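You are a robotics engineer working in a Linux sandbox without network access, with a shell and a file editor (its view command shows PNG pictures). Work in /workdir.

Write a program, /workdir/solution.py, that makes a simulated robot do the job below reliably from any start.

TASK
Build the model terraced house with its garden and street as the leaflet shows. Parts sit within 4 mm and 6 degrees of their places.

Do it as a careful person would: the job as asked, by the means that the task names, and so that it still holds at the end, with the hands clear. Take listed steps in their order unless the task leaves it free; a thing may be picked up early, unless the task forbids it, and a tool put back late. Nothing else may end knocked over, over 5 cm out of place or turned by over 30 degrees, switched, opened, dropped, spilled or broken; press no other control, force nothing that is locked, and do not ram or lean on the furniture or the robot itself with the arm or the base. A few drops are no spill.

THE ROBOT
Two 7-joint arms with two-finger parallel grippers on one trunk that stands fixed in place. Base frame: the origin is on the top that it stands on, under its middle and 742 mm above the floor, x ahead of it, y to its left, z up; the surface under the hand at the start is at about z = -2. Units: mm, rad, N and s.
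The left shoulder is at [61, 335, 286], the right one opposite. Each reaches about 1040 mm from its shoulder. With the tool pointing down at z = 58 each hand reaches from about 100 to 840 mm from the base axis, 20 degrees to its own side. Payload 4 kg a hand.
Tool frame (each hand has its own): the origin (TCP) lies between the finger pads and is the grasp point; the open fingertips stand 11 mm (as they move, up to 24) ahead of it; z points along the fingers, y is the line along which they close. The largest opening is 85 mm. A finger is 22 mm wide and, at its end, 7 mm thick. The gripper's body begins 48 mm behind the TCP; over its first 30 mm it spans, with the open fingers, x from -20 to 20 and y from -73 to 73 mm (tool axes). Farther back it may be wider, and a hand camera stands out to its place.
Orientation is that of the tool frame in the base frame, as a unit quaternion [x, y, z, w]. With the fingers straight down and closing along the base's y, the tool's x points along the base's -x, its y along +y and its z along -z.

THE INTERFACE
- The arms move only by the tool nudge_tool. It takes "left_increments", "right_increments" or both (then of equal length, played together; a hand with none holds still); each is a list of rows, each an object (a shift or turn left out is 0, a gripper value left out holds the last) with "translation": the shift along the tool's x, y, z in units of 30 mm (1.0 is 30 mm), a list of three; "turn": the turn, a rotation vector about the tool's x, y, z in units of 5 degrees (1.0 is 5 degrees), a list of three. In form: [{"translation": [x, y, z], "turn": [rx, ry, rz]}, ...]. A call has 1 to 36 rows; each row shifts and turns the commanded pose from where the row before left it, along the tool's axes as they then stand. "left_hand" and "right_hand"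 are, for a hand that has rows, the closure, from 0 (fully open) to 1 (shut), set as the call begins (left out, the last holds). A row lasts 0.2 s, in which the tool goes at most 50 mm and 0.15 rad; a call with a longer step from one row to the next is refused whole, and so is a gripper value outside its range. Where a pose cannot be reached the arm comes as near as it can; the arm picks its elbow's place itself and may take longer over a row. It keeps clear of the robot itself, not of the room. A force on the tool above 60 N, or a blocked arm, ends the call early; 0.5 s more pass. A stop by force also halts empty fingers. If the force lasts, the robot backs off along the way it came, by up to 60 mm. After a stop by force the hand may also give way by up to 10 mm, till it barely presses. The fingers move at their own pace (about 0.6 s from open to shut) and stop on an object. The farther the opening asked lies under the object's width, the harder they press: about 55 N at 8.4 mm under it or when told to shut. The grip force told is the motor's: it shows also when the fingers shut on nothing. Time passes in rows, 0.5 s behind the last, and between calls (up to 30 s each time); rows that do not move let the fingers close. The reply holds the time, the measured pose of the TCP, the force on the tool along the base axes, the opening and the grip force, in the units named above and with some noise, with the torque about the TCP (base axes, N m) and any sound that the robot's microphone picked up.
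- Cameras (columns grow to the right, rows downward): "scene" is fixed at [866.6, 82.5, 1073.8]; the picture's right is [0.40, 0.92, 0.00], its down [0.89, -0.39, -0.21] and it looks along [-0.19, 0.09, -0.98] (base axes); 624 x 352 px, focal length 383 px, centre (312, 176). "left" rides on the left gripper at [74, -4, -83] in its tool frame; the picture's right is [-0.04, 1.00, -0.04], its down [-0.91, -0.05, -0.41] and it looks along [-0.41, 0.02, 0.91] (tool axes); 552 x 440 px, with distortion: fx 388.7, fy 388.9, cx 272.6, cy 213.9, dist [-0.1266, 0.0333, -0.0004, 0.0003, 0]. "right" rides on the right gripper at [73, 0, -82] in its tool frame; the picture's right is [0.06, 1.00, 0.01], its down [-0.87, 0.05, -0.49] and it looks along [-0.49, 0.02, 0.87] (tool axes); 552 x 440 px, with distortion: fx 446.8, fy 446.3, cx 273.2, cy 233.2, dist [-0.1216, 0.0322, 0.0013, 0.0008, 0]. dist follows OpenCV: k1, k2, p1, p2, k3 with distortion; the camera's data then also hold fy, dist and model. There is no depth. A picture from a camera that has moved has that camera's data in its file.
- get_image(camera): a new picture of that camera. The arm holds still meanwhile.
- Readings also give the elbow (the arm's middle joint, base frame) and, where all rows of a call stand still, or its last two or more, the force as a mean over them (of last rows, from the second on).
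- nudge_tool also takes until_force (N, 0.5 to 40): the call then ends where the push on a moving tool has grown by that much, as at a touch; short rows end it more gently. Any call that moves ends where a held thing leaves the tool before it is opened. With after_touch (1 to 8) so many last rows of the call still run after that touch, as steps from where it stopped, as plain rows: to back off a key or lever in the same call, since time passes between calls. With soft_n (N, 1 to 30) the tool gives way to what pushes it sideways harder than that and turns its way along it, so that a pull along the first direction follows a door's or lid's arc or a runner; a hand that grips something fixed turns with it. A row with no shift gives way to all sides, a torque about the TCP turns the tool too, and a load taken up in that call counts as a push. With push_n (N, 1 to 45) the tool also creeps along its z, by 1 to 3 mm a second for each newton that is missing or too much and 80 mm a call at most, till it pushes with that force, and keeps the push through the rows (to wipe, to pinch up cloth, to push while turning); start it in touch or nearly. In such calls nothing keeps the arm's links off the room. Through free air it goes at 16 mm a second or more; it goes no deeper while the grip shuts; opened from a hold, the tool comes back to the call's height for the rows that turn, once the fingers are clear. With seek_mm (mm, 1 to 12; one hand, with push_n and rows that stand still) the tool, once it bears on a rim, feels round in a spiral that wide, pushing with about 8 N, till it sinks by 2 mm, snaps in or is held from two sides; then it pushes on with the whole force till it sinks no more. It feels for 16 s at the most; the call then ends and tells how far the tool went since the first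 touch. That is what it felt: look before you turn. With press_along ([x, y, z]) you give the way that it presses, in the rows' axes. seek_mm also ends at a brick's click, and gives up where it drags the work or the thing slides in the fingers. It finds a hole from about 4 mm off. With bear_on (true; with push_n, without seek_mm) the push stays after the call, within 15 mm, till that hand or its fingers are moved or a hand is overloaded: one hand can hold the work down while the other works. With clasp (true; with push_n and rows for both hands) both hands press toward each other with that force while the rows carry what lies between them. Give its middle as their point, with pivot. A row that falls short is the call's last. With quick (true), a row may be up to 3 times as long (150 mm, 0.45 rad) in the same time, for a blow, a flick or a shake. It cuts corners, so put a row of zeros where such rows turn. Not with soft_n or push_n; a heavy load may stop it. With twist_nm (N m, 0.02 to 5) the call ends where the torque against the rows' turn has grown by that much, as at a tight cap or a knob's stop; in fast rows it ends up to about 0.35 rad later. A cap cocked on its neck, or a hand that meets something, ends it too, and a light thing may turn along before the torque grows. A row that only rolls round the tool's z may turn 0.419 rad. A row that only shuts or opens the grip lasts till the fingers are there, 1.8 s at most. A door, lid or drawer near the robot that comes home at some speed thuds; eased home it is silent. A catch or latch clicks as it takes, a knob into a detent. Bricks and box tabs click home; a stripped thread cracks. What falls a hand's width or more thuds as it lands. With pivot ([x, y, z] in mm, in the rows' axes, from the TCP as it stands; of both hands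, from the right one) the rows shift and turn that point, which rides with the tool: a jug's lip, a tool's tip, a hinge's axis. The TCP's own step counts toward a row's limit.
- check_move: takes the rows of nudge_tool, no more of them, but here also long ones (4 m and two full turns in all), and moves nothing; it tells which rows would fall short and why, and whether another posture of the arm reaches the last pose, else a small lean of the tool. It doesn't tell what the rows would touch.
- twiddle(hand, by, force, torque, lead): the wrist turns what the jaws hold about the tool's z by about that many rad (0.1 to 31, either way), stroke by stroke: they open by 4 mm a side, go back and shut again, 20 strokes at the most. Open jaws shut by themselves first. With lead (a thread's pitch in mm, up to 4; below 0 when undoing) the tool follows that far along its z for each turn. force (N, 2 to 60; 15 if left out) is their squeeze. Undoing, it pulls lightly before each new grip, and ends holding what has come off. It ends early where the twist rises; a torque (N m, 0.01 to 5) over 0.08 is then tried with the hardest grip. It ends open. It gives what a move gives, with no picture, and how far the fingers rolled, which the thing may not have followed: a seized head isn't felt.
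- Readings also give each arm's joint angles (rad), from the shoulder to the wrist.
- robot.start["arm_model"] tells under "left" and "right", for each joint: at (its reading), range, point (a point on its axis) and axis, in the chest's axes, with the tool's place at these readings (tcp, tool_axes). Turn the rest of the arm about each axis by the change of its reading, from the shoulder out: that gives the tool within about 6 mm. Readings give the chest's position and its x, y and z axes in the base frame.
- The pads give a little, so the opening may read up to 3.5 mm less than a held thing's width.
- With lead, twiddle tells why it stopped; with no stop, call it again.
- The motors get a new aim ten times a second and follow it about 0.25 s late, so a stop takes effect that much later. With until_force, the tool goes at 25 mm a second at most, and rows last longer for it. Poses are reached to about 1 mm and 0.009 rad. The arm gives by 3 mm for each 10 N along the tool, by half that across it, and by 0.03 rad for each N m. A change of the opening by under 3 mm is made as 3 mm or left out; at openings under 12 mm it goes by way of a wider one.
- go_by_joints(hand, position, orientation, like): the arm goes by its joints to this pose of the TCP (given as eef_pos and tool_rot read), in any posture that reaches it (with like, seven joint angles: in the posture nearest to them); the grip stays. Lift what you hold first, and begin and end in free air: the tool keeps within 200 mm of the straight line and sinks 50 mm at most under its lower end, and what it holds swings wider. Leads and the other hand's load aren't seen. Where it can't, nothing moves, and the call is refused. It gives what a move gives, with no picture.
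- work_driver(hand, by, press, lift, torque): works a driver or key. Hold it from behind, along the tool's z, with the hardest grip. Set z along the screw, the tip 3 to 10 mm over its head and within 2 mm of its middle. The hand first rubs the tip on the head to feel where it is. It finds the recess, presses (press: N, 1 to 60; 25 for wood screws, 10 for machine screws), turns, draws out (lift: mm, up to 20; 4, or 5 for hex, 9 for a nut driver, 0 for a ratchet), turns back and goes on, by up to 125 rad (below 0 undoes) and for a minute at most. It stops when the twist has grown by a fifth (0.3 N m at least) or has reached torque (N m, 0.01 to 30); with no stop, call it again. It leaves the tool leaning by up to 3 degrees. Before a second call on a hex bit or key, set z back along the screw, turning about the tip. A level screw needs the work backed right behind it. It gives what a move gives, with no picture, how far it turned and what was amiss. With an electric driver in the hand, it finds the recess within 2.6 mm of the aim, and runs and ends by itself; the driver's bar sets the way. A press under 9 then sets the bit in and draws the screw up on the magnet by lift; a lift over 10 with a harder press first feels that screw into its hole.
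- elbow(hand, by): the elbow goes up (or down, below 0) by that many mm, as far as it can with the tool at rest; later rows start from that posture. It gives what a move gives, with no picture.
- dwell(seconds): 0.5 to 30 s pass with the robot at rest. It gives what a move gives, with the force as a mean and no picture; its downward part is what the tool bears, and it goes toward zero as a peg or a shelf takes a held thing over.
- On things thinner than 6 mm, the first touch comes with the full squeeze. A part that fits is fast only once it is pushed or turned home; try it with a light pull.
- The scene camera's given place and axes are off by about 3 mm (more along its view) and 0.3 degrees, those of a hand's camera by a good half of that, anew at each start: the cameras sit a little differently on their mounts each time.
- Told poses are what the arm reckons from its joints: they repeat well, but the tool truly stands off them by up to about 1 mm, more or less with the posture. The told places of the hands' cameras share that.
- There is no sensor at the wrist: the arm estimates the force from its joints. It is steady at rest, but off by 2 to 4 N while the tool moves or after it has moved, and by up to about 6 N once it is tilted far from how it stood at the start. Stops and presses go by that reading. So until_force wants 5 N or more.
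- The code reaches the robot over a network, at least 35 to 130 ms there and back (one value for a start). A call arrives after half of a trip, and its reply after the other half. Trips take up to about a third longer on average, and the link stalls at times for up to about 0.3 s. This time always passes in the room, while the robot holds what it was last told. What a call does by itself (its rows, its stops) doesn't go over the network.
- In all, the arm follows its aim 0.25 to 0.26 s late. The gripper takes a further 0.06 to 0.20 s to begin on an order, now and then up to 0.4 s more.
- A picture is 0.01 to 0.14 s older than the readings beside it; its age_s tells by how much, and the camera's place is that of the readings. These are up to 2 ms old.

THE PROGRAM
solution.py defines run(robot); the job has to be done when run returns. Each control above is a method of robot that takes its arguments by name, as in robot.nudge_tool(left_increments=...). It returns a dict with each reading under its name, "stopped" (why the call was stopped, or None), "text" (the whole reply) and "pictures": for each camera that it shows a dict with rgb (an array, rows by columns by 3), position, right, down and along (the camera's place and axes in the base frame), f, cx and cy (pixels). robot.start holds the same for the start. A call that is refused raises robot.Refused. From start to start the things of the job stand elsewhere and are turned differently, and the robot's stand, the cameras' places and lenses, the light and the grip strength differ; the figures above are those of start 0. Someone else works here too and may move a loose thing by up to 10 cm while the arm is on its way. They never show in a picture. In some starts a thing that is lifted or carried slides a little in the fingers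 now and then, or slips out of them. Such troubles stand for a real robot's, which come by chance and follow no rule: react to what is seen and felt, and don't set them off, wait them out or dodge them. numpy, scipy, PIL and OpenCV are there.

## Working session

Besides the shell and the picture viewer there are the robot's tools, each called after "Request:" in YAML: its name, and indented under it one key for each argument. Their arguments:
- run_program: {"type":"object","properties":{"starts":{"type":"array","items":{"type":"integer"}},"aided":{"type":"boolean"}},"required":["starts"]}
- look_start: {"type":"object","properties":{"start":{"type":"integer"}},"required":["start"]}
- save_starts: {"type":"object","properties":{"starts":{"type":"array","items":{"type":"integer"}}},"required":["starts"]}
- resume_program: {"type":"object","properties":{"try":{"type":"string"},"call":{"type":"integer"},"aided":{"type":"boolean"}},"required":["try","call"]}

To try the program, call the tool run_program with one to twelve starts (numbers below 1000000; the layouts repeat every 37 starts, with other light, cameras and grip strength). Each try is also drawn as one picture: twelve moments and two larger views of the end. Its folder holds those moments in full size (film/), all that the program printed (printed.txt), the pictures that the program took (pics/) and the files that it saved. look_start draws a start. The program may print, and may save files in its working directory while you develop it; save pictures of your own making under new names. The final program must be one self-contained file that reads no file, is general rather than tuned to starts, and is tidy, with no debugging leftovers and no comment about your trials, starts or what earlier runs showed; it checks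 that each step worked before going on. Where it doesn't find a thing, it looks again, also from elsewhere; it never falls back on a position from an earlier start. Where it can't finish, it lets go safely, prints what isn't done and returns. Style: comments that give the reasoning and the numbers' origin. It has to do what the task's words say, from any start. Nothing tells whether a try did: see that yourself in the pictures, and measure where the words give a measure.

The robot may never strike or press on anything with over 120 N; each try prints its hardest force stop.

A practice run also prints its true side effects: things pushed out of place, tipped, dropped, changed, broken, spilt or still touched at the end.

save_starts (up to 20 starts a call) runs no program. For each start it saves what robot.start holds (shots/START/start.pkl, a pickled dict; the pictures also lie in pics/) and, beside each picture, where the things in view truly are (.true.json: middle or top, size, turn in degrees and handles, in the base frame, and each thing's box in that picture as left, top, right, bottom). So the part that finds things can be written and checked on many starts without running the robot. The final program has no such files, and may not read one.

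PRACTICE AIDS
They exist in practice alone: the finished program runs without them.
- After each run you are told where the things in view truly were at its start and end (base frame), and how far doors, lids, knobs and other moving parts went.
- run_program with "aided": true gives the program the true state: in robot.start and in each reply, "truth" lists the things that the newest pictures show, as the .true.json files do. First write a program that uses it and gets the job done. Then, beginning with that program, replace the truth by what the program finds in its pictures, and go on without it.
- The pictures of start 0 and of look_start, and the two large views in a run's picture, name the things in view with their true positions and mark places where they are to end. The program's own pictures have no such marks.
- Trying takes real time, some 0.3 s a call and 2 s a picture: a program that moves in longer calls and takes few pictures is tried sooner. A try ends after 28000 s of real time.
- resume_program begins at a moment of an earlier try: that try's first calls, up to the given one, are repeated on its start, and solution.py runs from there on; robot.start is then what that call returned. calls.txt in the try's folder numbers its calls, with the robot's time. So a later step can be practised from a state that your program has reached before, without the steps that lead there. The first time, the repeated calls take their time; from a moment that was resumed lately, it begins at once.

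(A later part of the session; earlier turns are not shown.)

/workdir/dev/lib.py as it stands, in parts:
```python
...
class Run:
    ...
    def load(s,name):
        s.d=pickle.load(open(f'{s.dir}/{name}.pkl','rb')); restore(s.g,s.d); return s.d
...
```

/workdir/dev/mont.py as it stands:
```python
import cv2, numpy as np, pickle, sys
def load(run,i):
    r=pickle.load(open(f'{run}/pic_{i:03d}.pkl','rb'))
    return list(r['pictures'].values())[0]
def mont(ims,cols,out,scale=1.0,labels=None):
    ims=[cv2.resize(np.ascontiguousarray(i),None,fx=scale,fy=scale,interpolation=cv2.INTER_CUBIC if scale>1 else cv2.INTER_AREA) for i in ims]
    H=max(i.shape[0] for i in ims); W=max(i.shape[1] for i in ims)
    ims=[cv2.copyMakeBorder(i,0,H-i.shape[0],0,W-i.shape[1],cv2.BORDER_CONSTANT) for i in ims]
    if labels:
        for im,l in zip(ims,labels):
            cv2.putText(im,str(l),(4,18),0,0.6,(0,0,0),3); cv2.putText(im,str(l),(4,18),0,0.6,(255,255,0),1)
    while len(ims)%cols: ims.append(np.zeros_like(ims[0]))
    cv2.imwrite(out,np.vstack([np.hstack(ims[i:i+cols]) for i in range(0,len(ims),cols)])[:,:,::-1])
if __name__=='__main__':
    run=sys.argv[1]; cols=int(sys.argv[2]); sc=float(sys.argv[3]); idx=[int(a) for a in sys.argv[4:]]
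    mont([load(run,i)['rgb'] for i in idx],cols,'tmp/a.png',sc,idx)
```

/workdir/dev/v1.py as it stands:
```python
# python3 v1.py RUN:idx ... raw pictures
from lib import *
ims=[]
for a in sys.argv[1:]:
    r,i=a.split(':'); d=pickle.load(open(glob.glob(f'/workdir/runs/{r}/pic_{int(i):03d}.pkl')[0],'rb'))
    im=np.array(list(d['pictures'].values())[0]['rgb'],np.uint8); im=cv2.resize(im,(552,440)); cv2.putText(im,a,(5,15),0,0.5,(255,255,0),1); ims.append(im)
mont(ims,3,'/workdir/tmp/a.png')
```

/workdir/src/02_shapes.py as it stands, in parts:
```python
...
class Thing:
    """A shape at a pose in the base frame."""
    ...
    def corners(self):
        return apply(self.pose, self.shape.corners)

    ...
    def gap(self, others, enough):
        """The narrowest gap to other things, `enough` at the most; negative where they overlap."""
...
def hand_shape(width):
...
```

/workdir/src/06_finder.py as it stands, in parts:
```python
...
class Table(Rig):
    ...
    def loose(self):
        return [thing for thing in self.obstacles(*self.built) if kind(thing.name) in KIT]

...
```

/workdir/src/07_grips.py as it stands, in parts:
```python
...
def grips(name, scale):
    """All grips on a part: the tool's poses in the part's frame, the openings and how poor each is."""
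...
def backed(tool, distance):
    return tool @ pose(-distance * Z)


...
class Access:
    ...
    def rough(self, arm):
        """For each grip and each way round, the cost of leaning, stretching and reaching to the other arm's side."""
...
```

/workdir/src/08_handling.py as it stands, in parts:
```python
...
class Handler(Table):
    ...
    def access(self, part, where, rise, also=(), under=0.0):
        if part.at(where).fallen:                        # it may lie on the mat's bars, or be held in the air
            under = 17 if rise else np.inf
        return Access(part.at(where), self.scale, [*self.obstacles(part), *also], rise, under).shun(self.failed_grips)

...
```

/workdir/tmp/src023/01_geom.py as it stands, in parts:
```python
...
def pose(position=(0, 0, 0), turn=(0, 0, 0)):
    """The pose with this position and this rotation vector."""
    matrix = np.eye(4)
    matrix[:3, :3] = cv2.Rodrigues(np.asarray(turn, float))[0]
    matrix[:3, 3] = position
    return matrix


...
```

```bash
cd /workdir && cat src/06_finder.py; sed -n 48,80p src/09_build.py; cat tmp/q7.py dev/p4.py dev/p5.py rs.sh
```

```text
# ---------------------------------------------------------------------------------------------
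# Finding the things
# ---------------------------------------------------------------------------------------------

class Unfinished(Exception):
    """Something stands in the way of the job that the program cannot put right."""


# How many of each part the kit holds, and how well such a part usually matches its model. Large
# things are looked for first, so that none is taken for a smaller one.
KIT = {"roof": (1, 0.55), "long wall": (4, 0.65), "plain wall": (4, 0.6), "bay window": (1, 0.75),
       "bay roof": (1, 0.65), "railing": (2, 0.55), "pillar box": (1, 0.6), "stack": (1, 0.7), "path": (1, 0.6),
       "tree": (1, 0.5), "lamp": (1, 0.38), "pot": (2, 0.6)}
LONG_WALLS = ("door wall", "yard wall", "window wall", "window wall")
FOUND, SURE = 0.62, 0.85                                 # of the usual match; chance gives up to half
BOARD_FOUND = 0.35                                       # plot and mat match by 0.45 or more, by chance up to 0.27


def kind(name):
    return "long wall" if name in LONG_WALLS else name


def usual_match(name):
    return KIT[kind(name)][1]


def fallen_attitudes(name):
    """How a part may have fallen. A wall may come to lean at any angle on whatever is beside it."""
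    if name.endswith("wall"):
        return [pose(turn=side * angle * DEG * X) for angle in (90, 78, 65, 50, 35, 18)
                for side in ((1, -1) if name in ONE_WAY else (1,))]
    return [toppled(model(name, 1.0), down) for down in ((X,) if name in ROUND else (X, -X, Y, -Y))]


class Table(Rig):
    """The arms and what is known of the things on the table."""

    def __init__(self, robot):
        super().__init__(robot)
        self.scale = 0.96                                # the middle of the kit's sizes, till measured
        self.plot = self.mat = self.leaflet = None
        self.missing = []                                # kinds of parts that are not found at present
        self.lost = []                                   # those parts as they were last seen
        self.built = {}                                  # the parts that are in their places, and those places

    def find_large(self, name, views, middle, half_sides, step, others=()):
        """Roughly finds the plot, the mat or the leaflet."""
        shape = model(name, 1.0 if name == "leaflet" else self.scale)
        trials = sweep(shape, views, lattice(*half_sides, step) + middle, spun(shape, np.eye(4), period(name), 1.4 * step),
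                       SOFT if step < 10 and len(views) == 1 else BROAD, wanted=8, middle_shows=name == "leaflet")
        found = [Thing(name, shape, where) for where in trials]
        for thing in found:
            play = Play([], thing.pose, (6, 6, 3), (0, 0, 1.5), 0.02 * (name != "leaflet"))
            thing.merit = search(thing, views, others, play, CLOSING_IN)
        return max(found, key=lambda thing: thing.merit)

    def lay_out(self, views):
        self.plot = self.find_large("plot", views, 550 * X, (280, 450), 8)
        beside = self.plot.pose[:3, 3] * (1, 1, 0) - MAT_HEIGHT * Z
        self.mat = self.find_large("bare mat", views, beside, (160, 300), 12, [self.plot])
        self.leaflet = self.find_large("leaflet", views[:1], beside - 300 * X, (220, 450), 12, [self.plot])
        self.things = [self.plot, self.mat, self.leaflet]
        for arm in self.arms:    # the table ends about 100 mm past the mat, and furniture stands close beside it
            arm.aside = max(arm.aside, np.sign(arm.shoulder[1]) * self.mat.middle[1] + self.mat.shape.high[0] + 100)

    def measure_kit(self, views):
        """Fits the plot, the mat and the leaflet to the hands' views. The plot gives the kit's size."""
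        plot, mat, leaflet = self.plot, self.mat, self.leaflet
        rounds = (BROAD, BROAD, SOFT, SOFT, SHARP, SHARP)
        for spread in (1.0, 0.3):
            search(plot, views, [], Play([], plot.pose, 7 * spread, (0, 0, spread), 0.015 * spread), rounds, 250)
        # The pads have fixed where each camera sits; it may yet be turned a little about them.
        mounts = [Play([view for view in views if view.arm is arm], inv(arm.mount), 0, (0.02, 0.02, 0.15), own=True)
                  for arm in self.arms]
        fit([plot], views, [Play([plot], plot.pose, 3, (0, 0, 1), 0.02)]
            + mounts + [Play([view], view.pose, 0.2, 0.02) for view in views], reaches=(3, 2, 2, 1.5))
        for arm, mount in zip(self.arms, mounts):
            arm.mount = arm.mount @ mount.change
        self.scale = round(self.scale * length(plot.pose[:3, 0]), 4)
        for thing in (plot, mat):
            thing.shape, thing.pose = model(thing.name, self.scale), squared(thing.pose)
        mat.pose[2, 3] = plot.corners[:, 2].min()
        leaflet.pose[2, 3] = mat.corners[:, 2].min()
        for spread in (1.0, 0.3):
            search(mat, views, [plot], Play([], mat.pose, (8 * spread, 8 * spread, 0), (0, 0, spread)), rounds)
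            search(leaflet, views, [plot], Play([], leaflet.pose, (15 * spread, 40 * spread, 0), (0, 0, 4 * spread)),
                   rounds, 300)
        mat.name, mat.shape = "mat", model("mat", self.scale)
        # Its fittings tell which way round the mat lies, and fix it better than its rim does.
        ways = [mat.at(mat.pose @ pose(turn=turn * Z)) for turn in (0, np.pi)]
        for way, spread in itertools.product(ways, (1.0, 1.0, 0.2)):
            way.merit = search(way, views, [plot], Play([], way.pose, (7 * spread, 7 * spread, 0), (0, 0, spread)), rounds, 300)
        mat.pose = max(ways, key=lambda way: way.merit).pose
        self.things.append(Thing("table", Shape([(box(900, 900, (-30, 0)), "wood")], pitch=100), leaflet.pose.copy()))

    @staticmethod
    def past_rim(points, board):
        """How far points lie outside the mat or the plot, seen from above; negative on it."""
        return (np.abs(apply(inv(board.pose), points)) - board.shape.high)[..., :2].max(-1)

    def on_ground(self, points):
        """The points on the plot, the mat or the table that lie under these."""
        points = np.array(points, float)
        points[..., 2] = np.select([self.past_rim(points, board) < 0 for board in (self.plot, self.mat)],
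                                   [self.plot.pose[2, 3], self.mat.pose[2, 3]], self.leaflet.pose[2, 3])
        return points

    def may_tilt(self, thing):
        """Whether a part has fallen, or hangs so far over the mat's rim that it tips."""
        return (thing.pose[2, 2] < np.cos(3 * DEG)
                or self.past_rim(thing.corners, self.mat).min() < 1 and self.past_rim(thing.middle, self.mat) > -2)

    def resting_play(self, thing, mm):
        """The play of a part on the ground."""
        tilts, turn = self.may_tilt(thing), mm / thing.shape.radius / DEG
        return Play([thing], pose(thing.middle), (mm, mm, mm if tilts else 0.4), (turn * tilts, turn * tilts, turn))

    def set_on_ground(self, thing):
        """Puts right what the pictures leave open: a part neither floats nor sinks in."""
        points = apply(thing.pose, thing.shape.cage)
        off_rims = np.min([np.abs(self.past_rim(points, board)) for board in (self.plot, self.mat)], axis=0) > 2
        sunk = (self.on_ground(points) - points)[off_rims, 2]
        if len(sunk) and (sunk.max() > -4 or not self.may_tilt(thing)):
            thing.pose = raised(thing.pose, sunk.max())
        if thing.name in ROUND and thing.fallen:         # lying, it is to be pinched along its level y
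            thing.pose = pointing(thing.pose[:3, 3], thing.pose[:3, 2], Z)
        # Some parts, lying down, look much the same either way round; but the foot has stayed near where it stood.
        feet = [lost.pose[:2, 3] for lost in self.lost if kind(lost.name) == thing.name]
        if feet and thing.name.endswith(("wall", "pot", "stack", "bay window")):
            thing.pose = min(thing.pose, thing.pose @ pose(2 * thing.shape.middle, np.pi * Y),
                             key=lambda way: length(feet - way[:2, 3]).min() + 2 * way[2, 3])

    def candidates(self, name, views, places, attitudes, wanted):
        """Likely poses for a part, best first, that none of the other things has taken."""
        shape, others, found = model(name, self.scale), self.obstacles(), []
        for other in others:
            local = apply(inv(other.pose), places + 5 * Z)
            inside = ((local > other.shape.low) & (local < other.shape.high)).all(1)
            inside[inside] = other.shape.outside(local[inside]) < -1
            places = places[~inside]
        for attitude in attitudes:
            span = period(name) if attitude[2, 2] > 0.999 else 2 * np.pi
            found += [Thing(name, shape, where) for where in
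                      sweep(shape, views, places, spun(shape, attitude, span, 5), wanted=wanted)]
        for thing in found:
            # A long part matches fairly well all along its length, so that way is searched most widely.
            sliding = (shape.high - shape.low) * 0.1 * (np.abs(thing.pose[2, :3]) < 0.3)
            for play in (Play([], thing.pose, sliding, 0), self.resting_play(thing, 2)):
                thing.merit = search(thing, self.showing(thing, views), others, play, (SOFT,) * 3, 50) / usual_match(name)
        return sorted(found, key=lambda thing: -thing.merit)

    @staticmethod
    def showing(thing, views, count=5):
        """The nearest views that have a thing in them."""
        views = [view for view in views if view.covers(np.vstack([thing.corners, thing.middle])).any()]
        return sorted(views, key=lambda view: length(view.eye - thing.middle))[:count]

    def judge(self, thing, views, *but):
        """Notes and returns how well a thing matches the views, given what else stands around."""
        match = Match(thing, self.showing(thing, views), self.obstacles(thing, *but))
        thing.merit = (match(thing.pose[None], SHARP)[0] + match(thing.pose[None], SOFT)[0]) / 2 / usual_match(thing.name)
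        return thing.merit

    def free(self, thing, *but):
        return not any(thing.overlaps(other) for other in self.obstacles(*but) if other.name not in ("mat", "table"))

    def unnamed_walls(self):
        return list((Counter(LONG_WALLS) - Counter(thing.name for thing in self.things)).elements())

    def judge_fallen_wall(self, wall, views):
        """Refines a fallen wall's pose, and notes its merit. Blurred, any course of bricks passes for an edge, so
        the wall is matched sharply while it is rocked on its lower edge."""
        edge = min(wall.pose, wall.pose @ pose(2 * wall.shape.middle), key=lambda edge: edge[2, 3])
        search(wall, views, self.obstacles(), Play([], edge, 0.7, (6, 0.7, 0.7)), (SHARP,) * 5, 600)
        fit([wall], views, [self.resting_play(wall, 1.5)], self.obstacles(), (2, 1.5))
        if wall.name == "long wall":                     # of two in a heap, only the upper shows one print all over
            printed = max((Thing(name, model(name, self.scale), wall.pose @ pose(turn=turn * Z))
                           for name in self.unnamed_walls() for turn in (0, np.pi)), key=lambda way: self.judge(way, views))
            wall.shape, wall.pose = printed.shape, printed.pose
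        # Off the mat, the table's grain and the floor's pattern give some match by chance.
        wall.merit = self.judge(wall, views) * (0.8 if self.past_rim(wall.middle, self.mat) > 25 else 1)

    def best_of(self, candidates, views, best):
        """The candidate that matches best once refined, if it beats the best so far. Only those that stand a
        chance are refined."""
        for thing in [thing for thing in candidates if self.free(thing)][:12]:
            if best and thing.merit < best.merit - 0.15:
                break
            search(thing, self.showing(thing, views), self.obstacles(), self.resting_play(thing, 1.5))
            fit([thing], self.showing(thing, views), [self.resting_play(thing, 1.5)], self.obstacles(), (3, 2, 2))
            if thing.fallen and thing.name.endswith("wall"):
                self.judge_fallen_wall(thing, self.showing(thing, views))
            else:
                self.judge(thing, views)
            if thing.merit > (best.merit if best else 0) and self.free(thing):
                best = thing
        return best

    def find_parts(self, views, places):
        """Looks at these places for the parts that are missing: standing, or else lying or leaning."""
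        places, explained = self.on_ground(places), []
        for name in sorted(self.missing, key=list(KIT).index):
            for view, thing in itertools.product(views, self.obstacles(*explained)):
                view.explain(thing, self.obstacles(thing))
            explained, best = self.obstacles(), None
            for attitudes, wanted in [([np.eye(4)], 10), ([np.eye(4)], 90), (fallen_attitudes(name), 8)]:
                if not (best and best.merit > SURE):
                    best = self.best_of(self.candidates(name, views, places, attitudes, wanted), views, best)
            log("  find", name, best and (best.middle, best.pose[2, :3], round(best.merit, 2)))
            if best and best.merit > FOUND:
                self.set_on_ground(best)
                self.things.append(best)
                self.missing.remove(name)
        self.tell_walls_apart(views)

    def tell_walls_apart(self, views):
        """Names the long walls by where their panes are, and finds the door wall's front."""
        walls = [thing for thing in self.things if thing.name == "long wall"]

        def evidence(wall, name, turn):
            # Against any wall and in any light, a pane's log(blue / red) is higher by 0.3 or more.
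            # This is how much of that ratio's variance such panes would explain.
            named, total = Thing(name, model(name, self.scale), wall.pose @ pose(turn=turn * Z)), 0.0
            shape, spots = named.shape, apply(named.pose, named.shape.spots)
            for view in views:
                area = (rotate(named.pose, shape.spot_normals * Y) * unit(view.eye - spots)).sum(1)
                shown = (area > 0.05) & view.shows(named, spots, self.obstacles(wall))
                if shown.sum() > 20:
                    u, v = view.project(spots[shown])[0].round().astype(int).T
                    blue = np.log(view.rgb[v, u] + 10.0) @ (-1, 0, 1)
                    panes = 0.3 * (shape.spot_colours[shown] == list(COLOURS).index("glass"))
                    total += area[shown].sum() * (blue.var() - (blue - panes).var())
            return total

        readings = [{name: max(evidence(wall, name, turn) for turn in (0, np.pi)) for name in set(LONG_WALLS)}
                    for wall in walls]
        log("walls", [np.array([r[n] for n in LONG_WALLS[:3]]) for r in readings])
        names = max(itertools.permutations(self.unnamed_walls()),
                    key=lambda names: sum(reading[name] for reading, name in zip(readings, names)))
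        for wall, name in zip(walls, names):
            wall.name, wall.shape = name, model(name, self.scale)
            wall.pose = max(wall.pose, wall.pose @ pose(turn=np.pi * Z), key=lambda way: self.judge(wall.at(way), views, wall))

    def look_over(self, wider):
        """Views of the whole mat in three staggered rows, so that no line of sight repeats."""
        views = []
        for arm in (self.right, self.left):
            ways = np.sign(apply(inv(self.mat.pose), arm.shoulder + 2 * Y * arm.shoulder))    # to this arm's corner
            for x, y in ((430, 160), (260, 170), (90, 150), (130, 0), (300, 20), (450, 10),
                         (410, -130), (240, -120), (70, -135)):
                views.append(self.look_down(arm, apply(self.mat.pose, ways * (x, y, 0) * (1 + wider)), 335 * (1 + wider)))
            self.clear_away()
        return [view for view in views if view] or [self.picture()]

    def survey(self):
        """Finds the plot, the mat, the leaflet and every part."""
        for arm in (self.right, self.left):
            self.straighten(arm)
            self.set_width(arm, 50)
            arm.trim_camera(self.picture(arm))
            self.set_width(arm, WIDEST)
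        views = []
        for wider in (0, 0.1, 0.2):
            self.lay_out([self.picture(), *views])
            views = self.look_over(wider)
            self.measure_kit(views)
            log("survey", self.scale, [(t.name, t.pose[:3, 3], round(likelihood(t, views, self.things[:3]), 2)) for t in self.things[:3]])
            if min(likelihood(board, views, [self.plot]) for board in (self.plot, self.mat)) > BOARD_FOUND - wider / 3:
                break
        else:
            raise Unfinished("the plot and the mat are not to be found")
        self.missing = [name for name, (count, _) in KIT.items() for _ in range(count)]
        self.find_parts(views, self.all_over(100))
        if self.missing:
            self.find_anywhere()

    def all_over(self, margin):
        return apply(self.mat.pose, lattice(*(self.mat.shape.high[:2] + margin), 4))

    def loose(self):
        return [thing for thing in self.obstacles(*self.built) if kind(thing.name) in KIT]

    def share_shown(self, thing, view):
        return len(view.outline(thing, self.obstacles())[0]) / max(len(view.outline(thing, None)[0]), 1)

    def review(self, arm, part, lost=False):
        """Looks at a part and its neighbours afresh, and finds again those that have moved, or the part
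        itself if it is lost. Says whether all was as thought."""
        view, gone = self.look_down(arm, self.on_ground(part.middle), 290), [part] * lost
        for thing in self.loose() if view else ():
            whole = self.share_shown(thing, view)
            if thing not in gone and whole > (0.4 if thing is part else 0.85):
                trial = thing.at(thing.pose)
                search(trial, [view], self.obstacles(thing), Play([], trial.pose, (1, 1, 0.3), 0), (SOFT, SHARP), 30)
                if self.judge(trial, [view], thing) < FOUND * min(thing.merit, 1) * (1 if thing is part else 0.75):
                    gone.append(thing)
                if thing is part or trial.merit < 0.7: log("  review", thing.name, round(whole, 2), round(trial.merit, 2), (trial.pose - thing.pose)[:3, 3], view.n)  # DEV
        if gone:
            self.find_again(*gone)
        return not gone

    def find_again(self, *gone):
        """Looks for these things, or else for those lost earlier: round about where they were, then farther afield."""
        self.lost = [*gone, *(thing for thing in self.lost if kind(thing.name) in self.missing)]
        self.things = [thing for thing in self.things if thing not in gone]
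        self.missing += [kind(thing.name) for thing in gone]
        for beyond in (125, 200):                        # a thing may have been moved by 100 mm
            if self.missing and self.lost:
                spots = self.on_ground([thing.middle for thing in gone or self.lost])
                centre = (spots.min(0) + spots.max(0)) / 2
                radius = length(spots - centre).max() + beyond
                views, places = self.look_round(centre, radius), lattice(radius, radius, 4)
                # The fingers may have to go close by the mat's bars, so those are placed by the same views.
                fit([self.mat], views, [Play([self.mat], pose(centre), (2, 2, 0), (0, 0, 0.2))], self.obstacles())
                self.find_parts(views, centre + places[length(places) < radius])
        if self.missing:
            self.find_anywhere()

    def find_anywhere(self):
        """Looks all over the mat, and around it, for the parts that are missing."""
        self.find_parts(self.look_over(0.1), self.all_over(160))

    def __init__(self, robot):
        super().__init__(robot)
        self.tried_sights = []                           # in this step; a new attempt prefers others

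    def host(self, place):
        return next(thing for thing in self.things if thing.name == place.host)

    def goal(self, place):
        return self.host(place).pose @ pose(np.array(place.position) * self.scale, place.heading * Z)

    def depth(self, place):
        """How far a part goes down its pegs or grooves."""
        return (place.entry - place.position[2]) * self.scale

    # --- Measuring a part against its place ---

    def watch(self, arm, tools, focus):
        """Brings the other hand's camera to where it sees the load and the focus points from the side, clear of
        this arm at all of these poses."""
        watcher, target, things = self.other(arm), focus.mean(0), self.obstacles()
        postures = arm.follow(arm.joints, tools) or [arm.joints] * len(tools)
        pieces = [piece for tool, joints in zip(tools, postures) for piece in arm.body(tool, joints)]
        part, own_sight, options = pieces[3], unit(target - (tools[0] @ arm.mount)[:3, 3]), []
        points, steps = apply(part.pose, part.shape.points[:120]), rotate(part.pose, part.shape.steps[:120])
        for bearing, rise in itertools.product(np.arange(0, 360, 15) * DEG, np.array([22, 32, 42, 55]) * DEG):
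            out = np.cos(rise) * np.array([np.cos(bearing), np.sin(bearing), np.tan(rise)])
            seen = [in_sight(target + 300 * out, some, part, things + pieces[:3]) for some in (focus, points)]
            # The hand's own camera cannot tell a shift along its line of sight: this one is to see edges that do.
            telling = seen[1] * (unit(np.cross(steps, out)) @ own_sight) ** 2
            poor = -1.5 * seen[0].mean() - 7 * np.sqrt(telling.mean())
            poor += sum(0.7 * (out @ sight > 0.95) for sight in self.tried_sights)
            for distance, roll in itertools.product((210, 260, 320, 390), (0, 1, -1)):
import sys; sys.path.insert(0,'/workdir/dev')
import lib,re
from lib import *
ims=[]
for run in sys.argv[1:]:
  r=Run(run); g=r.g; L=open(r.dir+'/log.txt').read()
  for i in map(int,re.findall(r'hover (\d+)',L)):
    d=r.load(f'pic_{i:03d}'); giver=[a for a in g.arms if a.load]
    if not giver: continue
    giver=giver[0]; v=r.view(i); part=giver.load; exp=giver.pose@giver.hold; s=part.at(exp)
    axes=pose(s.middle-giver.pose[:3,3])@giver.pose
    for k in (1,1,0.3): m=search(s,[v],g.obstacles(),Play([],axes,np.array((2,2,3))*k,np.array((7,2,1))*k),CLOSING_IN,1500)
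    t=inv(giver.hold); print(run[-2:],i,part.name[:5],'skew',round(np.arcsin(giver.hold[2,2]*np.sign(giver.hold[1,2]))/DEG),'aside',round(t[0,3]),'turn',(turn_between(exp,s.pose)@giver.pose[:3,:3]/DEG).round(),'shift',((s.middle-part.at(exp).middle)@giver.pose[:3,:3]).round(),'m',round(likelihood(s,[v],g.obstacles())/usual_match(part.name),2),flush=True)
# python3 p4.py RUN:CALL[:name]... : does fetch find a plan from that step dump?
import lib
from lib import *
class Done(Exception): pass
def tk(self,arm,part,st):
    t=inv(st.hold); print('   TAKE',part.name,arm.side,'w',round(st.width,1),'open',round(st.opening),'tip',apply(t,fingertip(st.width)*Z),'z',st.tool[:3,2],'skew',round(np.arcsin(min(abs(t[1,1]),1))/DEG)); raise Done
Handler.take=tk; Table.review=lambda *a,**k:True
for a in sys.argv[1:]:
    run,c=a.split(':'); r=Run(run); r.load('step_'+c); g=r.g; place=[p for p in LEAFLET if p not in g.built.values()][0]
    t0=time.time(); print(a,place.name)
    try: g.fetch(place)
    except (Done,Mishap) as e: print('  ',repr(e),round(time.time()-t0))
import lib
from lib import *
for a in sys.argv[1:]:
    run,c,i=(a+":0").split(":")[:3]; r=Run(run); r.load('step_'+c); g=r.g; place=[p for p in LEAFLET if p not in g.built.values()][0]
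    part=[p for p in g.loose() if p.name==place.name][int(i)]; A=g.access(part,part.pose,30); pl=best_grip(g.arms,A)
    print(a,part.middle,part.pose[2,:3],'gap',round(part.gap(g.obstacles(part),5),1),'grips',len(A.grips),'rough',[int(np.isfinite(A.rough(m)).sum()) for m in g.arms],'pick',pl and round(pl.cost,2),'stages',len(list(g.stages(part,np.eye(4)))),len(list(g.stages(part,pose(-part.pose[:3,3])@part.pose))))
    why=Counter()
    for k,w in zip(*np.nonzero(np.isfinite(np.minimum(*[A.rough(m) for m in g.arms])))):
        shut=Thing('hand',hand_shape(round(A.widths[k]+1)),A.tools[k,w])
        b=tuple(sorted({o.name for o in A.others if shut.gap([o],1)<0.7}))+(('self',) if shut.gap([part],0)<-0.3 else ())
        why[b or ('ok' if np.isfinite(A.crowding(k,w)[0]) else 'way in')]+=1
    print('   ',why.most_common(8))
#!/bin/bash
# ./rs.sh RUN CALL [dev files]: build a solution that resumes from step_CALL.pkl of that run
cd /workdir; R=$1; C=$2; shift; shift
python3 - <<PY
import base64,re
src=open('dev/lib.py').read(); a=src.index('def restore'); b=src.index('class Run')
blob=base64.b64encode(open('runs/$R/step_$C.pkl','rb').read())
open('tmp/resume.py','w').write('\n'+src[a:b]+f'''
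def _survey(self):
    import base64,pickle
    restore(self,pickle.loads(base64.b64decode({blob!r}))); _S['c']+=$C
    for a in self.arms: a.read(self.robot.start)
Table.survey=_survey
_init=Rig.__init__
def _rig(self,robot):
    for c in ('left','right'): robot.start['pictures'][c]=robot.get_image(camera=c)['pictures'][c]
    _pk.dump(robot.start,open('start.pkl','wb'))
    _init(self,robot)
Rig.__init__=_rig
''')
PY
./mk.sh tmp/resume.py "$@"
```

```bash
cd /workdir && cat dev/ed.py && grep -n "def mat_\|def leaflet\|def hand_shape\|def fingertip\|def gap\|def overlaps" src/02_shapes.py && sed -n '/^class Thing/,/^def /p' src/02_shapes.py | head -70 && sed -n '/^def mat_/,/^def [a-z]*_[a-z]*(/p' src/02_shapes.py | head -40; cat dev/sn.py
```

```text
import glob
def _f(f): return glob.glob(f'/workdir/src/0{f}_*.py')[0] if isinstance(f,int) else f
def sub(f,a,b,n=1):
    f=_f(f); s=open(f).read(); assert s.count(a)>=1,(f,a); open(f,'w').write(s.replace(a,b) if n==0 else s.replace(a,b,n))
def cut(f,a,b,new):
    f=_f(f); s=open(f).read(); i=s.index(a); j=s.index(b,i) if b else len(s); open(f,'w').write(s[:i]+new+s[j:])
191:    def overlaps(self, other):
197:    def gap(self, others, enough):
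214:def fingertip(width):
220:def hand_shape(width):
302:def mat_model(fittings):
312:def leaflet_model():
class Thing:
    """A shape at a pose in the base frame."""

    def __init__(self, name, shape, where):
        self.name, self.shape, self.pose = name, shape, where
        self.merit = 0.0                                 # how well it matched the pictures

    @property
    def middle(self):
        return apply(self.pose, self.shape.middle)

    @property
    def corners(self):
        return apply(self.pose, self.shape.corners)

    @property
    def fallen(self):
        return self.pose[2, 2] < 0.9

    def at(self, where):
        return Thing(self.name, self.shape, where)

    def overlaps(self, other):
        """Whether a good share of this thing's core lies in the other, or right against it."""
        core = apply(inv(other.pose) @ self.pose, 0.6 * self.shape.spots[:60] + 0.4 * self.shape.middle)
        return (length(self.middle - other.middle) < self.shape.radius + other.shape.radius
                and (other.shape.outside(core) < 3).mean() > 0.15)

    def gap(self, others, enough):
        """The narrowest gap to other things, `enough` at the most; negative where they overlap."""
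        middle, corners, inward = self.middle, self.corners, inv(self.pose)
        for other in others:
            if length(other.middle - middle) < self.shape.radius + other.shape.radius + enough:
                enough = other.shape.clearance(apply(inv(other.pose), corners), enough)
                enough = self.shape.clearance(apply(inward @ other.pose, other.shape.cage), enough)
        return enough


# --- The hand, in its tool frame (from the robot's description and its outline in pictures) ---

WIDEST = 85.2
PAD_LENGTH, PAD_HALF_WIDTH = 37.5, 11.0
CAMERA = (77.0, 0.0, -83.0)                             # give or take 7 mm


def fingertip(width):
def mat_model(fittings):
    """The mat that the kit is laid out on; its fittings are eight pairs of bars and three pegs."""
    bars = [(box((x - 30, x + 30), (y + side * 2.8, y + side * 8.8), (0, 17)), "wood")
            for x in (-372, -224) for y in (126, 54, -18, -90) for side in (-1, 1)]
    pegs = [(peg(394, y, 0, SHORT_PEG), "wood") for y in (125, 65, 5)]
    return dict(solids=[(box(440.5, 163, (-MAT_HEIGHT, 0)), "wood")] + (bars + pegs if fittings else []),
                lines=[(rectangle((-436, 436), (-158.5, 158.5), 0), Z)],
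                patches=[(box(436, 158.5, 0), "felt")], pitch=4.0)


def leaflet_model():
# python3 dev/sn.py RUN [-r radius] idx...  : overlay of the fitted things at a measure
from lib import *
args=sys.argv[2:]; R=None
if args[0]=='-r': R=float(args[1]); args=args[2:]
r=Run(sys.argv[1]); ims=[]
for i in map(int,args):
    s=pickle.load(open(f'{r.dir}/snap_{i:03d}.pkl','rb'))
    for n,p in s['views']:
        v=r.view(n); v.pose=p
        for t,(_,q) in zip(r.g.things,s['things']): t.pose=q
        T=[r.g.things[k] for k in s['drawn']]
        c=Thing('c',Shape([(box(R,R,R),'wood')]),T[0].pose) if R else Thing('c',Shape([(T[0].shape.corners*(1.25,1,1.2)-(0,0,20),'wood')]),T[0].pose)
        ims.append(overlay(v,T,r.g.things,crop=c,size=600))
mont(ims,2,'/workdir/tmp/a.png')
```

```bash
cd /workdir && grep -n "MISHAP\|review plain\|find plain" runs/026_start56/log.txt | cut -c1-170 | tail -30; ls runs/026_start56/step_*
```

```text
7:[87 102s]   find plain wall (array([ 649.41, -304.05,   36.59]), array([0., 0., 1.]), 1.19)
8:[87 102s]   find plain wall (array([ 513.91, -302.54,   36.57]), array([0., 0., 1.]), 1.17)
9:[87 102s]   find plain wall (array([ 591.19, -269.46,   36.76]), array([0., 0., 1.]), 1.14)
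10:[87 102s]   find plain wall (array([ 449.71, -284.75,   36.4 ]), array([0., 0., 1.]), 1.07)
24:[91 136s]   review plain wall 1.0 1.15 [0.04 0.4  0.61] 21
29:[103 152s] MISHAP toppled on purpose
31:[154 201s]   find plain wall (array([ 562.39, -259.15,   15.01]), array([0.02, 0.98, 0.2 ]), 1.18)
34:[158 219s]   review plain wall 1.0 1.07 [ 0.08  0.64 -0.13] 34
45:[196 284s]   review plain wall 1.0 1.05 [ 0.44  0.8  -0.21] 42
63:[249 372s] MISHAP toppled on purpose
132:[499 756s]   review plain wall 1.0 1.12 [0.12 0.13 0.19] 107
137:[511 772s] MISHAP toppled on purpose
139:[562 821s]   find plain wall (array([ 413.09, -286.15,    5.26]), array([ 0.02,  0.99, -0.15]), 1.07)
142:[566 838s]   review plain wall 0.99 1.23 [-0.1   0.29  1.01] 120
147:[590 900s]   review plain wall 0.99 1.2 [-0.04 -0.07  0.75] 122
152:[612 956s]   review plain wall 0.99 1.22 [0.13 0.1  1.27] 124
166:[666 1056s]   review plain wall 1.0 0.97 [ 0.28 -0.39  0.75] 133
167:[666 1056s] MISHAP no hand can bring the plain wall to its place
169:[716 1113s]   find plain wall (array([ 413.58, -286.21,    4.96]), array([ 0.02,  0.99, -0.15]), 1.09)
172:[720 1131s]   review plain wall 1.0 1.03 [-0.33  0.08  1.24] 145
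173:[720 1131s] MISHAP no hand can bring the plain wall to its place
175:[771 1187s]   find plain wall (array([ 413.42, -286.01,    5.53]), array([ 0.02,  0.99, -0.15]), 1.11)
178:[775 1204s]   review plain wall 1.0 1.02 [ 0.19 -0.07  1.03] 157
179:[775 1204s] MISHAP no hand can bring the plain wall to its place
181:[826 1260s]   find plain wall (array([ 413.42, -286.47,    5.45]), array([ 0.03,  0.99, -0.15]), 1.1)
184:[830 1279s]   review plain wall 1.0 1.03 [-0.06 -0.13  0.3 ] 169
185:[830 1279s] MISHAP no hand can bring the plain wall to its place
187:[881 1335s]   find plain wall (array([ 413.35, -286.2 ,    6.16]), array([ 0.02,  0.99, -0.15]), 1.14)
190:[885 1352s]   review plain wall 1.0 1.03 [ 0.28 -0.39  0.75] 181
191:[885 1352s] MISHAP no hand can bring the plain wall to its place
runs/026_start56/step_154.pkl
runs/026_start56/step_192.pkl
runs/026_start56/step_233.pkl
runs/026_start56/step_300.pkl
runs/026_start56/step_337.pkl
runs/026_start56/step_387.pkl
runs/026_start56/step_425.pkl
runs/026_start56/step_460.pkl
runs/026_start56/step_495.pkl
runs/026_start56/step_562.pkl
runs/026_start56/step_662.pkl
runs/026_start56/step_716.pkl
runs/026_start56/step_771.pkl
runs/026_start56/step_826.pkl
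runs/026_start56/step_87.pkl
runs/026_start56/step_881.pkl
```

```bash
cd /workdir/dev && cat lib.py | head -80 && python3 v1.py 026_start56:145 026_start56:141
```

```text
import glob, pickle, sys, time
for _f in sorted(glob.glob('/workdir/src/*.py')): exec(compile(open(_f).read(),_f,'exec'))
from mont import mont
log=print
np.set_printoptions(precision=2,suppress=True,linewidth=160)
def oldview(run,i,start,width=85.2):
    r=pickle.load(open(f'/workdir/runs/{run}/pic_{i:03d}.pkl','rb')); h,p=list(r['pictures'].items())[0]
    s=pickle.load(open(f'/workdir/shots/{start}/start.pkl','rb'))
    v=View(p); v.camera=h; v.truth=r.get('truth')
    if h!='scene':
        T=pose(s[h+'_eef_pos'],Rotation.from_quat(s[h+'_tool_rot']).as_rotvec())
        v.mount=inv(T)@View(s['pictures'][h]).pose
        v.tool=v.pose@inv(v.mount); v.hands=[Thing('hand',hand_shape(width),v.tool)]
    return v
def overlay(v,things,others=(),zoom=2,crop=None,size=None):
    P=[]
    for t in things:
        pts,st=v.outline(t,[*things,*others]); P.append(v.project(pts)[0])
    P=np.vstack(P); lo=np.zeros(2); hi=v.size
    if crop is not None:
        Q=P if crop is True else v.project(apply(crop.pose,crop.shape.corners))[0]
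        if len(Q):
            c=(Q.min(0)+Q.max(0))/2; r=min((Q.max(0)-Q.min(0)).max()/2+12,300); lo=c-r; hi=c+r
            if size: zoom=size/(2*r)
    M=np.array([[zoom,0,-lo[0]*zoom],[0,zoom,-lo[1]*zoom]])
    im=cv2.warpAffine(v.rgb,M,tuple(np.round((hi-lo)*zoom).astype(int)),flags=cv2.INTER_CUBIC)
    for p in (P-lo)*zoom: cv2.circle(im,tuple(np.round(p*16).astype(int)),14,(0,255,255),-1,cv2.LINE_AA,4)
    return im
NAMES={'model house plot':'plot','yard wall':'yard wall','front door wall':'door wall','two window wall':'window wall','plain brick wall':'plain wall','bay window':'bay window','bay roof':'bay roof','slate roof':'roof','chimney stack':'stack','chimney pot':'pot','tiled path':'path','garden railing':'railing'}
SC=[.992,.937,.945,.963,.940,.996,.988,.926,.943,.975,.963,.978]
def truth_things(T,s):
    out=[]
    for t in T:
        if t['name'] not in NAMES: continue
        n=NAMES[t['name']]; sh=model(n,s); R=pose(turn=(0,0,t['yaw']*DEG))
        c=np.array(t['centre']); c[2]=t['foot_top_z'][0]-sh.low[2]+sh.middle[2]
        th=Thing(n,sh,pose(c)@R@pose(-sh.middle)); th.t=t; out.append(th)
    return out
def ortho(V,T,xs,ys,z=0,res=1.0,grid=50):
    gx,gy=np.meshgrid(np.arange(*xs,res),np.arange(*ys,res)[::-1]); P=apply(T,np.stack([gx,gy,gx*0+z],-1).reshape(-1,3))
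    best=np.full(len(P),1e9); out=np.zeros((len(P),3),np.uint8)
    for v in V:
        ok=v.covers(P); px=v.project(P)[0]; d=length((P-v.eye)[:,:2])+1000*((px[:,1]>270)&(abs(px[:,0]-296)>120))*(v.camera!='scene')+500*(v.camera=='scene')
        k=ok&(d<best); best[k]=d[k]
        out[k]=cv2.remap(v.rgb,px.reshape(*gx.shape,2).astype(np.float32),None,cv2.INTER_LINEAR).reshape(-1,3)[k]
    im=out.reshape(*gx.shape,3).copy()
    for x in range(-1000,1001,grid):
        u=int((x-xs[0])/res); cv2.line(im,(u,0),(u,8),(255,255,0),1); cv2.putText(im,str(x),(u+2,20),0,0.4,(255,255,0),1)
        w=int((ys[1]-x)/res); cv2.line(im,(0,w),(8,w),(255,255,0),1); cv2.putText(im,str(x),(10,w+4),0,0.4,(255,255,0),1)
        for y in range(-1000,1001,grid): cv2.circle(im,(u,int((ys[1]-y)/res)),1,(255,255,0),-1)
    return im
class Replay:
    def __init__(s,run):
        s.dir=glob.glob(f'/workdir/runs/{run}')[0]; s.start=pickle.load(open(s.dir+'/start.pkl','rb')); s.rig=Rig(s); s.count=len(glob.glob(s.dir+'/pic_*.pkl'))
    def get_image(s,camera): return s.d
    def view(s,i,told=True):
        d=s.d=pickle.load(open(f'{s.dir}/pic_{i:03d}.pkl','rb')); cam=list(d['pictures'])[0]
        for a in s.rig.arms:
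            k=d['arms'][a.side]; a.pose,a.width,a.joints=k['pose'],k['width'],k['joints']
        v=Rig.picture(s.rig,getattr(s.rig,cam,None)); v.camera=cam; v.truth=d['truth']; v.d=d; v.n=i
        if not told: v.pose=d['pose']
        return v
def world(st,pre='w'):
    r=Replay(f'008_start{st}'); g=r.rig=TOP(r); g.dbg={}
    W,g.scale,trims=pickle.load(open(f'/workdir/tmp/{pre}{st}.pkl','rb'))
    for a,t in zip(g.arms,trims): a.trim=t
    g.things=[Thing(n,Shape([(box(900, 900, (-30, 0)), "wood")], pitch=100) if n=='table' else model(n,1.0 if n=='leaflet' else g.scale),p) for n,p in W]
    g.plot,g.mat,g.leaflet=g.things[:3]
    V=[r.view(i) for i in range(2,19) if i!=10]
    return r,g,V
TOP=Table

def restore(g,d):
    g.scale=d['scale']
    g.things=[Thing(n,Shape([(box(900, 900, (-30, 0)), "wood")], pitch=100) if n=='table' else model(n,1.0 if n=='leaflet' else g.scale),p) for n,p in d['things']]
    if len(g.things)>2: g.plot,g.mat,g.leaflet=g.things[:3]
    g.built={g.things[a]:LEAFLET[b] for a,b in d.get('built2') or [(a,k) for k,(a,b) in enumerate(d.get('built',[]))]}; g.left.aside=d.get('aside',680)
    for t,m in zip(g.things,d.get('merits',[1]*99)): t.merit=m
    g.missing=list(d['missing'])
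    for a in g.arms:
```

View /workdir/tmp/a.png

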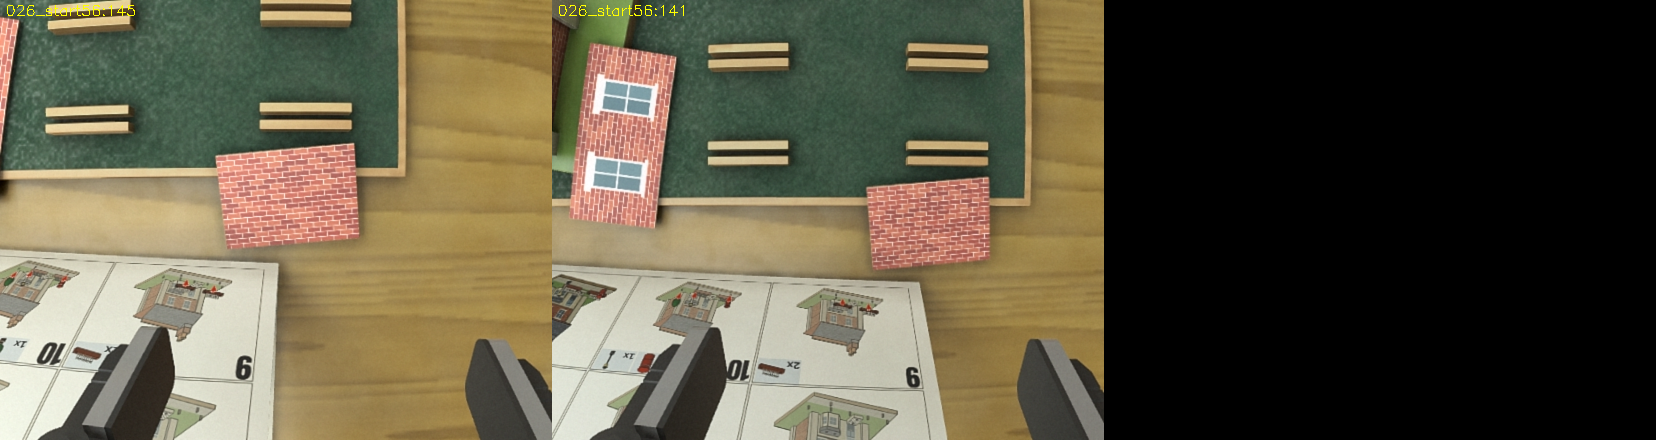

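```bash
cd /workdir/dev && sed -n '214,240p;312,325p' ../src/02_shapes.py && cat > ../tmp/q8.py <<'E'
import sys; sys.path.insert(0,'/workdir/dev')
import lib
from lib import *
r=Run('026_start56'); r.load('step_716'); g=r.g
part=[p for p in g.loose() if p.name=='plain wall'][0]; A=g.access(part,part.pose,30)
print(part.corners[:,2].min()-g.leaflet.pose[2,3], part.gap([g.mat],20), part.gap([g.leaflet],60))
rows=[]
T={o.name:o for o in A.others}
for k,w in zip(*np.nonzero(np.isfinite(np.minimum(*[A.rough(m) for m in g.arms])))):
    if A.widths[k]<30: continue
    t=A.tools[k,w]
    shut=Thing('hand',hand_shape(round(A.widths[k]+1)),t)
    op=[Thing('hand',hand_shape(round(A.widths[k]+8)),backed(t,d)) for d in (5,15,30,45)]
    gs=[shut.gap([T[n]],5) for n in ('mat','table','leaflet')]
    if min(gs)>-1:
        go=[min(h.gap([T[n]],5) for h in op) for n in ('mat','table','leaflet')]
        rows.append((min(gs+go),np.array(gs),np.array(go),shut.gap([part],0),A.poorness[k],t[:3,2],t[:3,0],A.grips[k][:3,3]))
rows.sort(key=lambda r:-r[0])
for x in rows[:12]: print(*[np.round(v,2) for v in x])
E
python3 ../tmp/q8.py
```

```text
def fingertip(width):
    """How far the tips stand ahead of the TCP: they swing on 57.5 mm links, from 11 to 24 mm."""
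    return np.sqrt(57.5 ** 2 - (width / 2 - 5.7) ** 2) - 33


@lru_cache(maxsize=None)
def hand_shape(width):
    tip, gap = fingertip(width), width / 2
    linkage = [(14, gap + 1, tip - 39), (14, gap + 14, tip - 38), (14, gap + 29, tip - 45),
               (19.5, gap + 1, tip - 50), (19.5, gap + 14, tip - 50), (14, gap + 33, tip - 52),
               (14, 63 + 0.1 * width, -62 - 0.28 * width), (14, 58 + 0.1 * width, -72 - 0.28 * width),
               (19.5, 7, -85)]
    finger = [(box(PAD_HALF_WIDTH, (gap, gap + 7), (tip - PAD_LENGTH, tip)), "black"),
              (box(8, (gap + 7, gap + 13.5), (tip - 39, tip - 6)), None),
              (np.array([(side * x, y, z) for x, y, z in linkage for side in (-1, 1)]), None)]
    camera = [(x, y, z) for x, z in ((60, -88), (80, -77), (98, -107), (76, -120), (36, -126), (36, -112))
              for y in (-22, 22)]
    body = [np.vstack([box(19, 22, (-47, -47)), box(24, 42, (-82, -100))]),
            turned([(30, -90), (38, -104), (38, -150), (46, -155), (50, -350)], sides=10),
            np.array(camera, float), box((-56, -28), 22, (-126, -78)), box((0, 82), 46, (-195, -145))]
    return Shape([(corners * (1, side, 1), colour) for corners, colour in finger for side in (-1, 1)]
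                 + [(corners, None) for corners in body])


def pads_shape(width):
    """The two pads as they look, which is a little smaller than they are to the touch."""
    pad = box(10.5, (width / 2, width / 2 + 7.1), (-36.6, -0.9)) + fingertip(width) * Z
def leaflet_model():
    """An A3 board on a stand, leaning back at 60 degrees; the origin is its lower edge's middle."""
    board = apply(pose(turn=60 * DEG * X), box(210, (0, 297), (-2, 0)))
    return dict(solids=[(board, "paper"), (np.vstack([board + 4 * Y, box(210, (150, 200), 0)]), None)], pitch=6.0)


def bay_outline(half, front_half, front):
    return [(side * x, y) for x, y in ((half, 12), (half, 0), (front_half, front)) for side in (-1, 1)]


MODELS = {
    "leaflet": leaflet_model(),
    "bare mat": mat_model(False),
    "mat": mat_model(True),
0.0 0.202263653860405 8.357810163147358
0.23 [0.23 3.13 1.31] [1.84 5.   1.27] 0 5.15 [ 0.06 -0.01 -1.  ] [ 0.09 -1.    0.02] [ 26.   -17.15  29.67]
0.23 [0.23 3.13 1.31] [1.84 5.   1.27] 0 5.15 [ 0.06 -0.01 -1.  ] [ 0.09 -1.    0.02] [-26.    17.15  29.67]
0.0 [0.03 2.92 0.04] [5. 5. 0.] 0 5.98 [ 0.06 -0.01 -1.  ] [ 0.09 -1.    0.02] [ 36.41 -17.15  29.67]
0.0 [0.03 2.92 0.04] [5. 5. 0.] 0 5.98 [ 0.06 -0.01 -1.  ] [ 0.09 -1.    0.02] [-36.41  17.15  29.67]
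-0.42 [ 2.98 -0.19  0.43] [ 3.27  4.22 -0.42] 0 6.16 [ 0.04  0.7  -0.71] [ 0.17 -0.71 -0.69] [-22.51  19.43  31.17]
-0.42 [ 2.98 -0.19  0.43] [ 3.27  4.22 -0.42] 0 6.16 [ 0.04  0.7  -0.71] [ 0.17 -0.71 -0.69] [ 22.51 -19.43  31.17]
-0.62 [ 4.27  1.1  -0.62] [ 5.    5.   -0.61] 0 3.32 [ 0.15 -0.01 -0.99] [ 0.09 -1.    0.02] [-36.41  18.73  31.17]
-0.62 [ 4.27  1.1  -0.62] [ 5.    5.   -0.61] 0 3.32 [ 0.15 -0.01 -0.99] [ 0.09 -1.    0.02] [ 36.41 -18.73  31.17]
-0.65 [-0.64  0.52 -0.65] [ 2.23  5.   -0.56] 0 2.02 [ 0.16 -0.09 -0.98] [ 0.07 -0.99  0.11] [-17.28  18.62  31.17]
-0.65 [-0.64  0.52 -0.65] [ 2.23  5.   -0.56] 0 2.02 [ 0.16 -0.09 -0.98] [ 0.07 -0.99  0.11] [ 17.28 -18.62  31.17]
-0.65 [ 4.35  1.17 -0.65] [ 5.    5.   -0.58] 0 5.36 [ 0.15 -0.01 -0.99] [ 0.09 -1.    0.02] [-36.41  18.81  31.17]
-0.65 [ 4.35  1.17 -0.65] [ 5.    5.   -0.58] 0 5.36 [ 0.15 -0.01 -0.99] [ 0.09 -1.    0.02] [ 36.41 -18.81  31.17]
```

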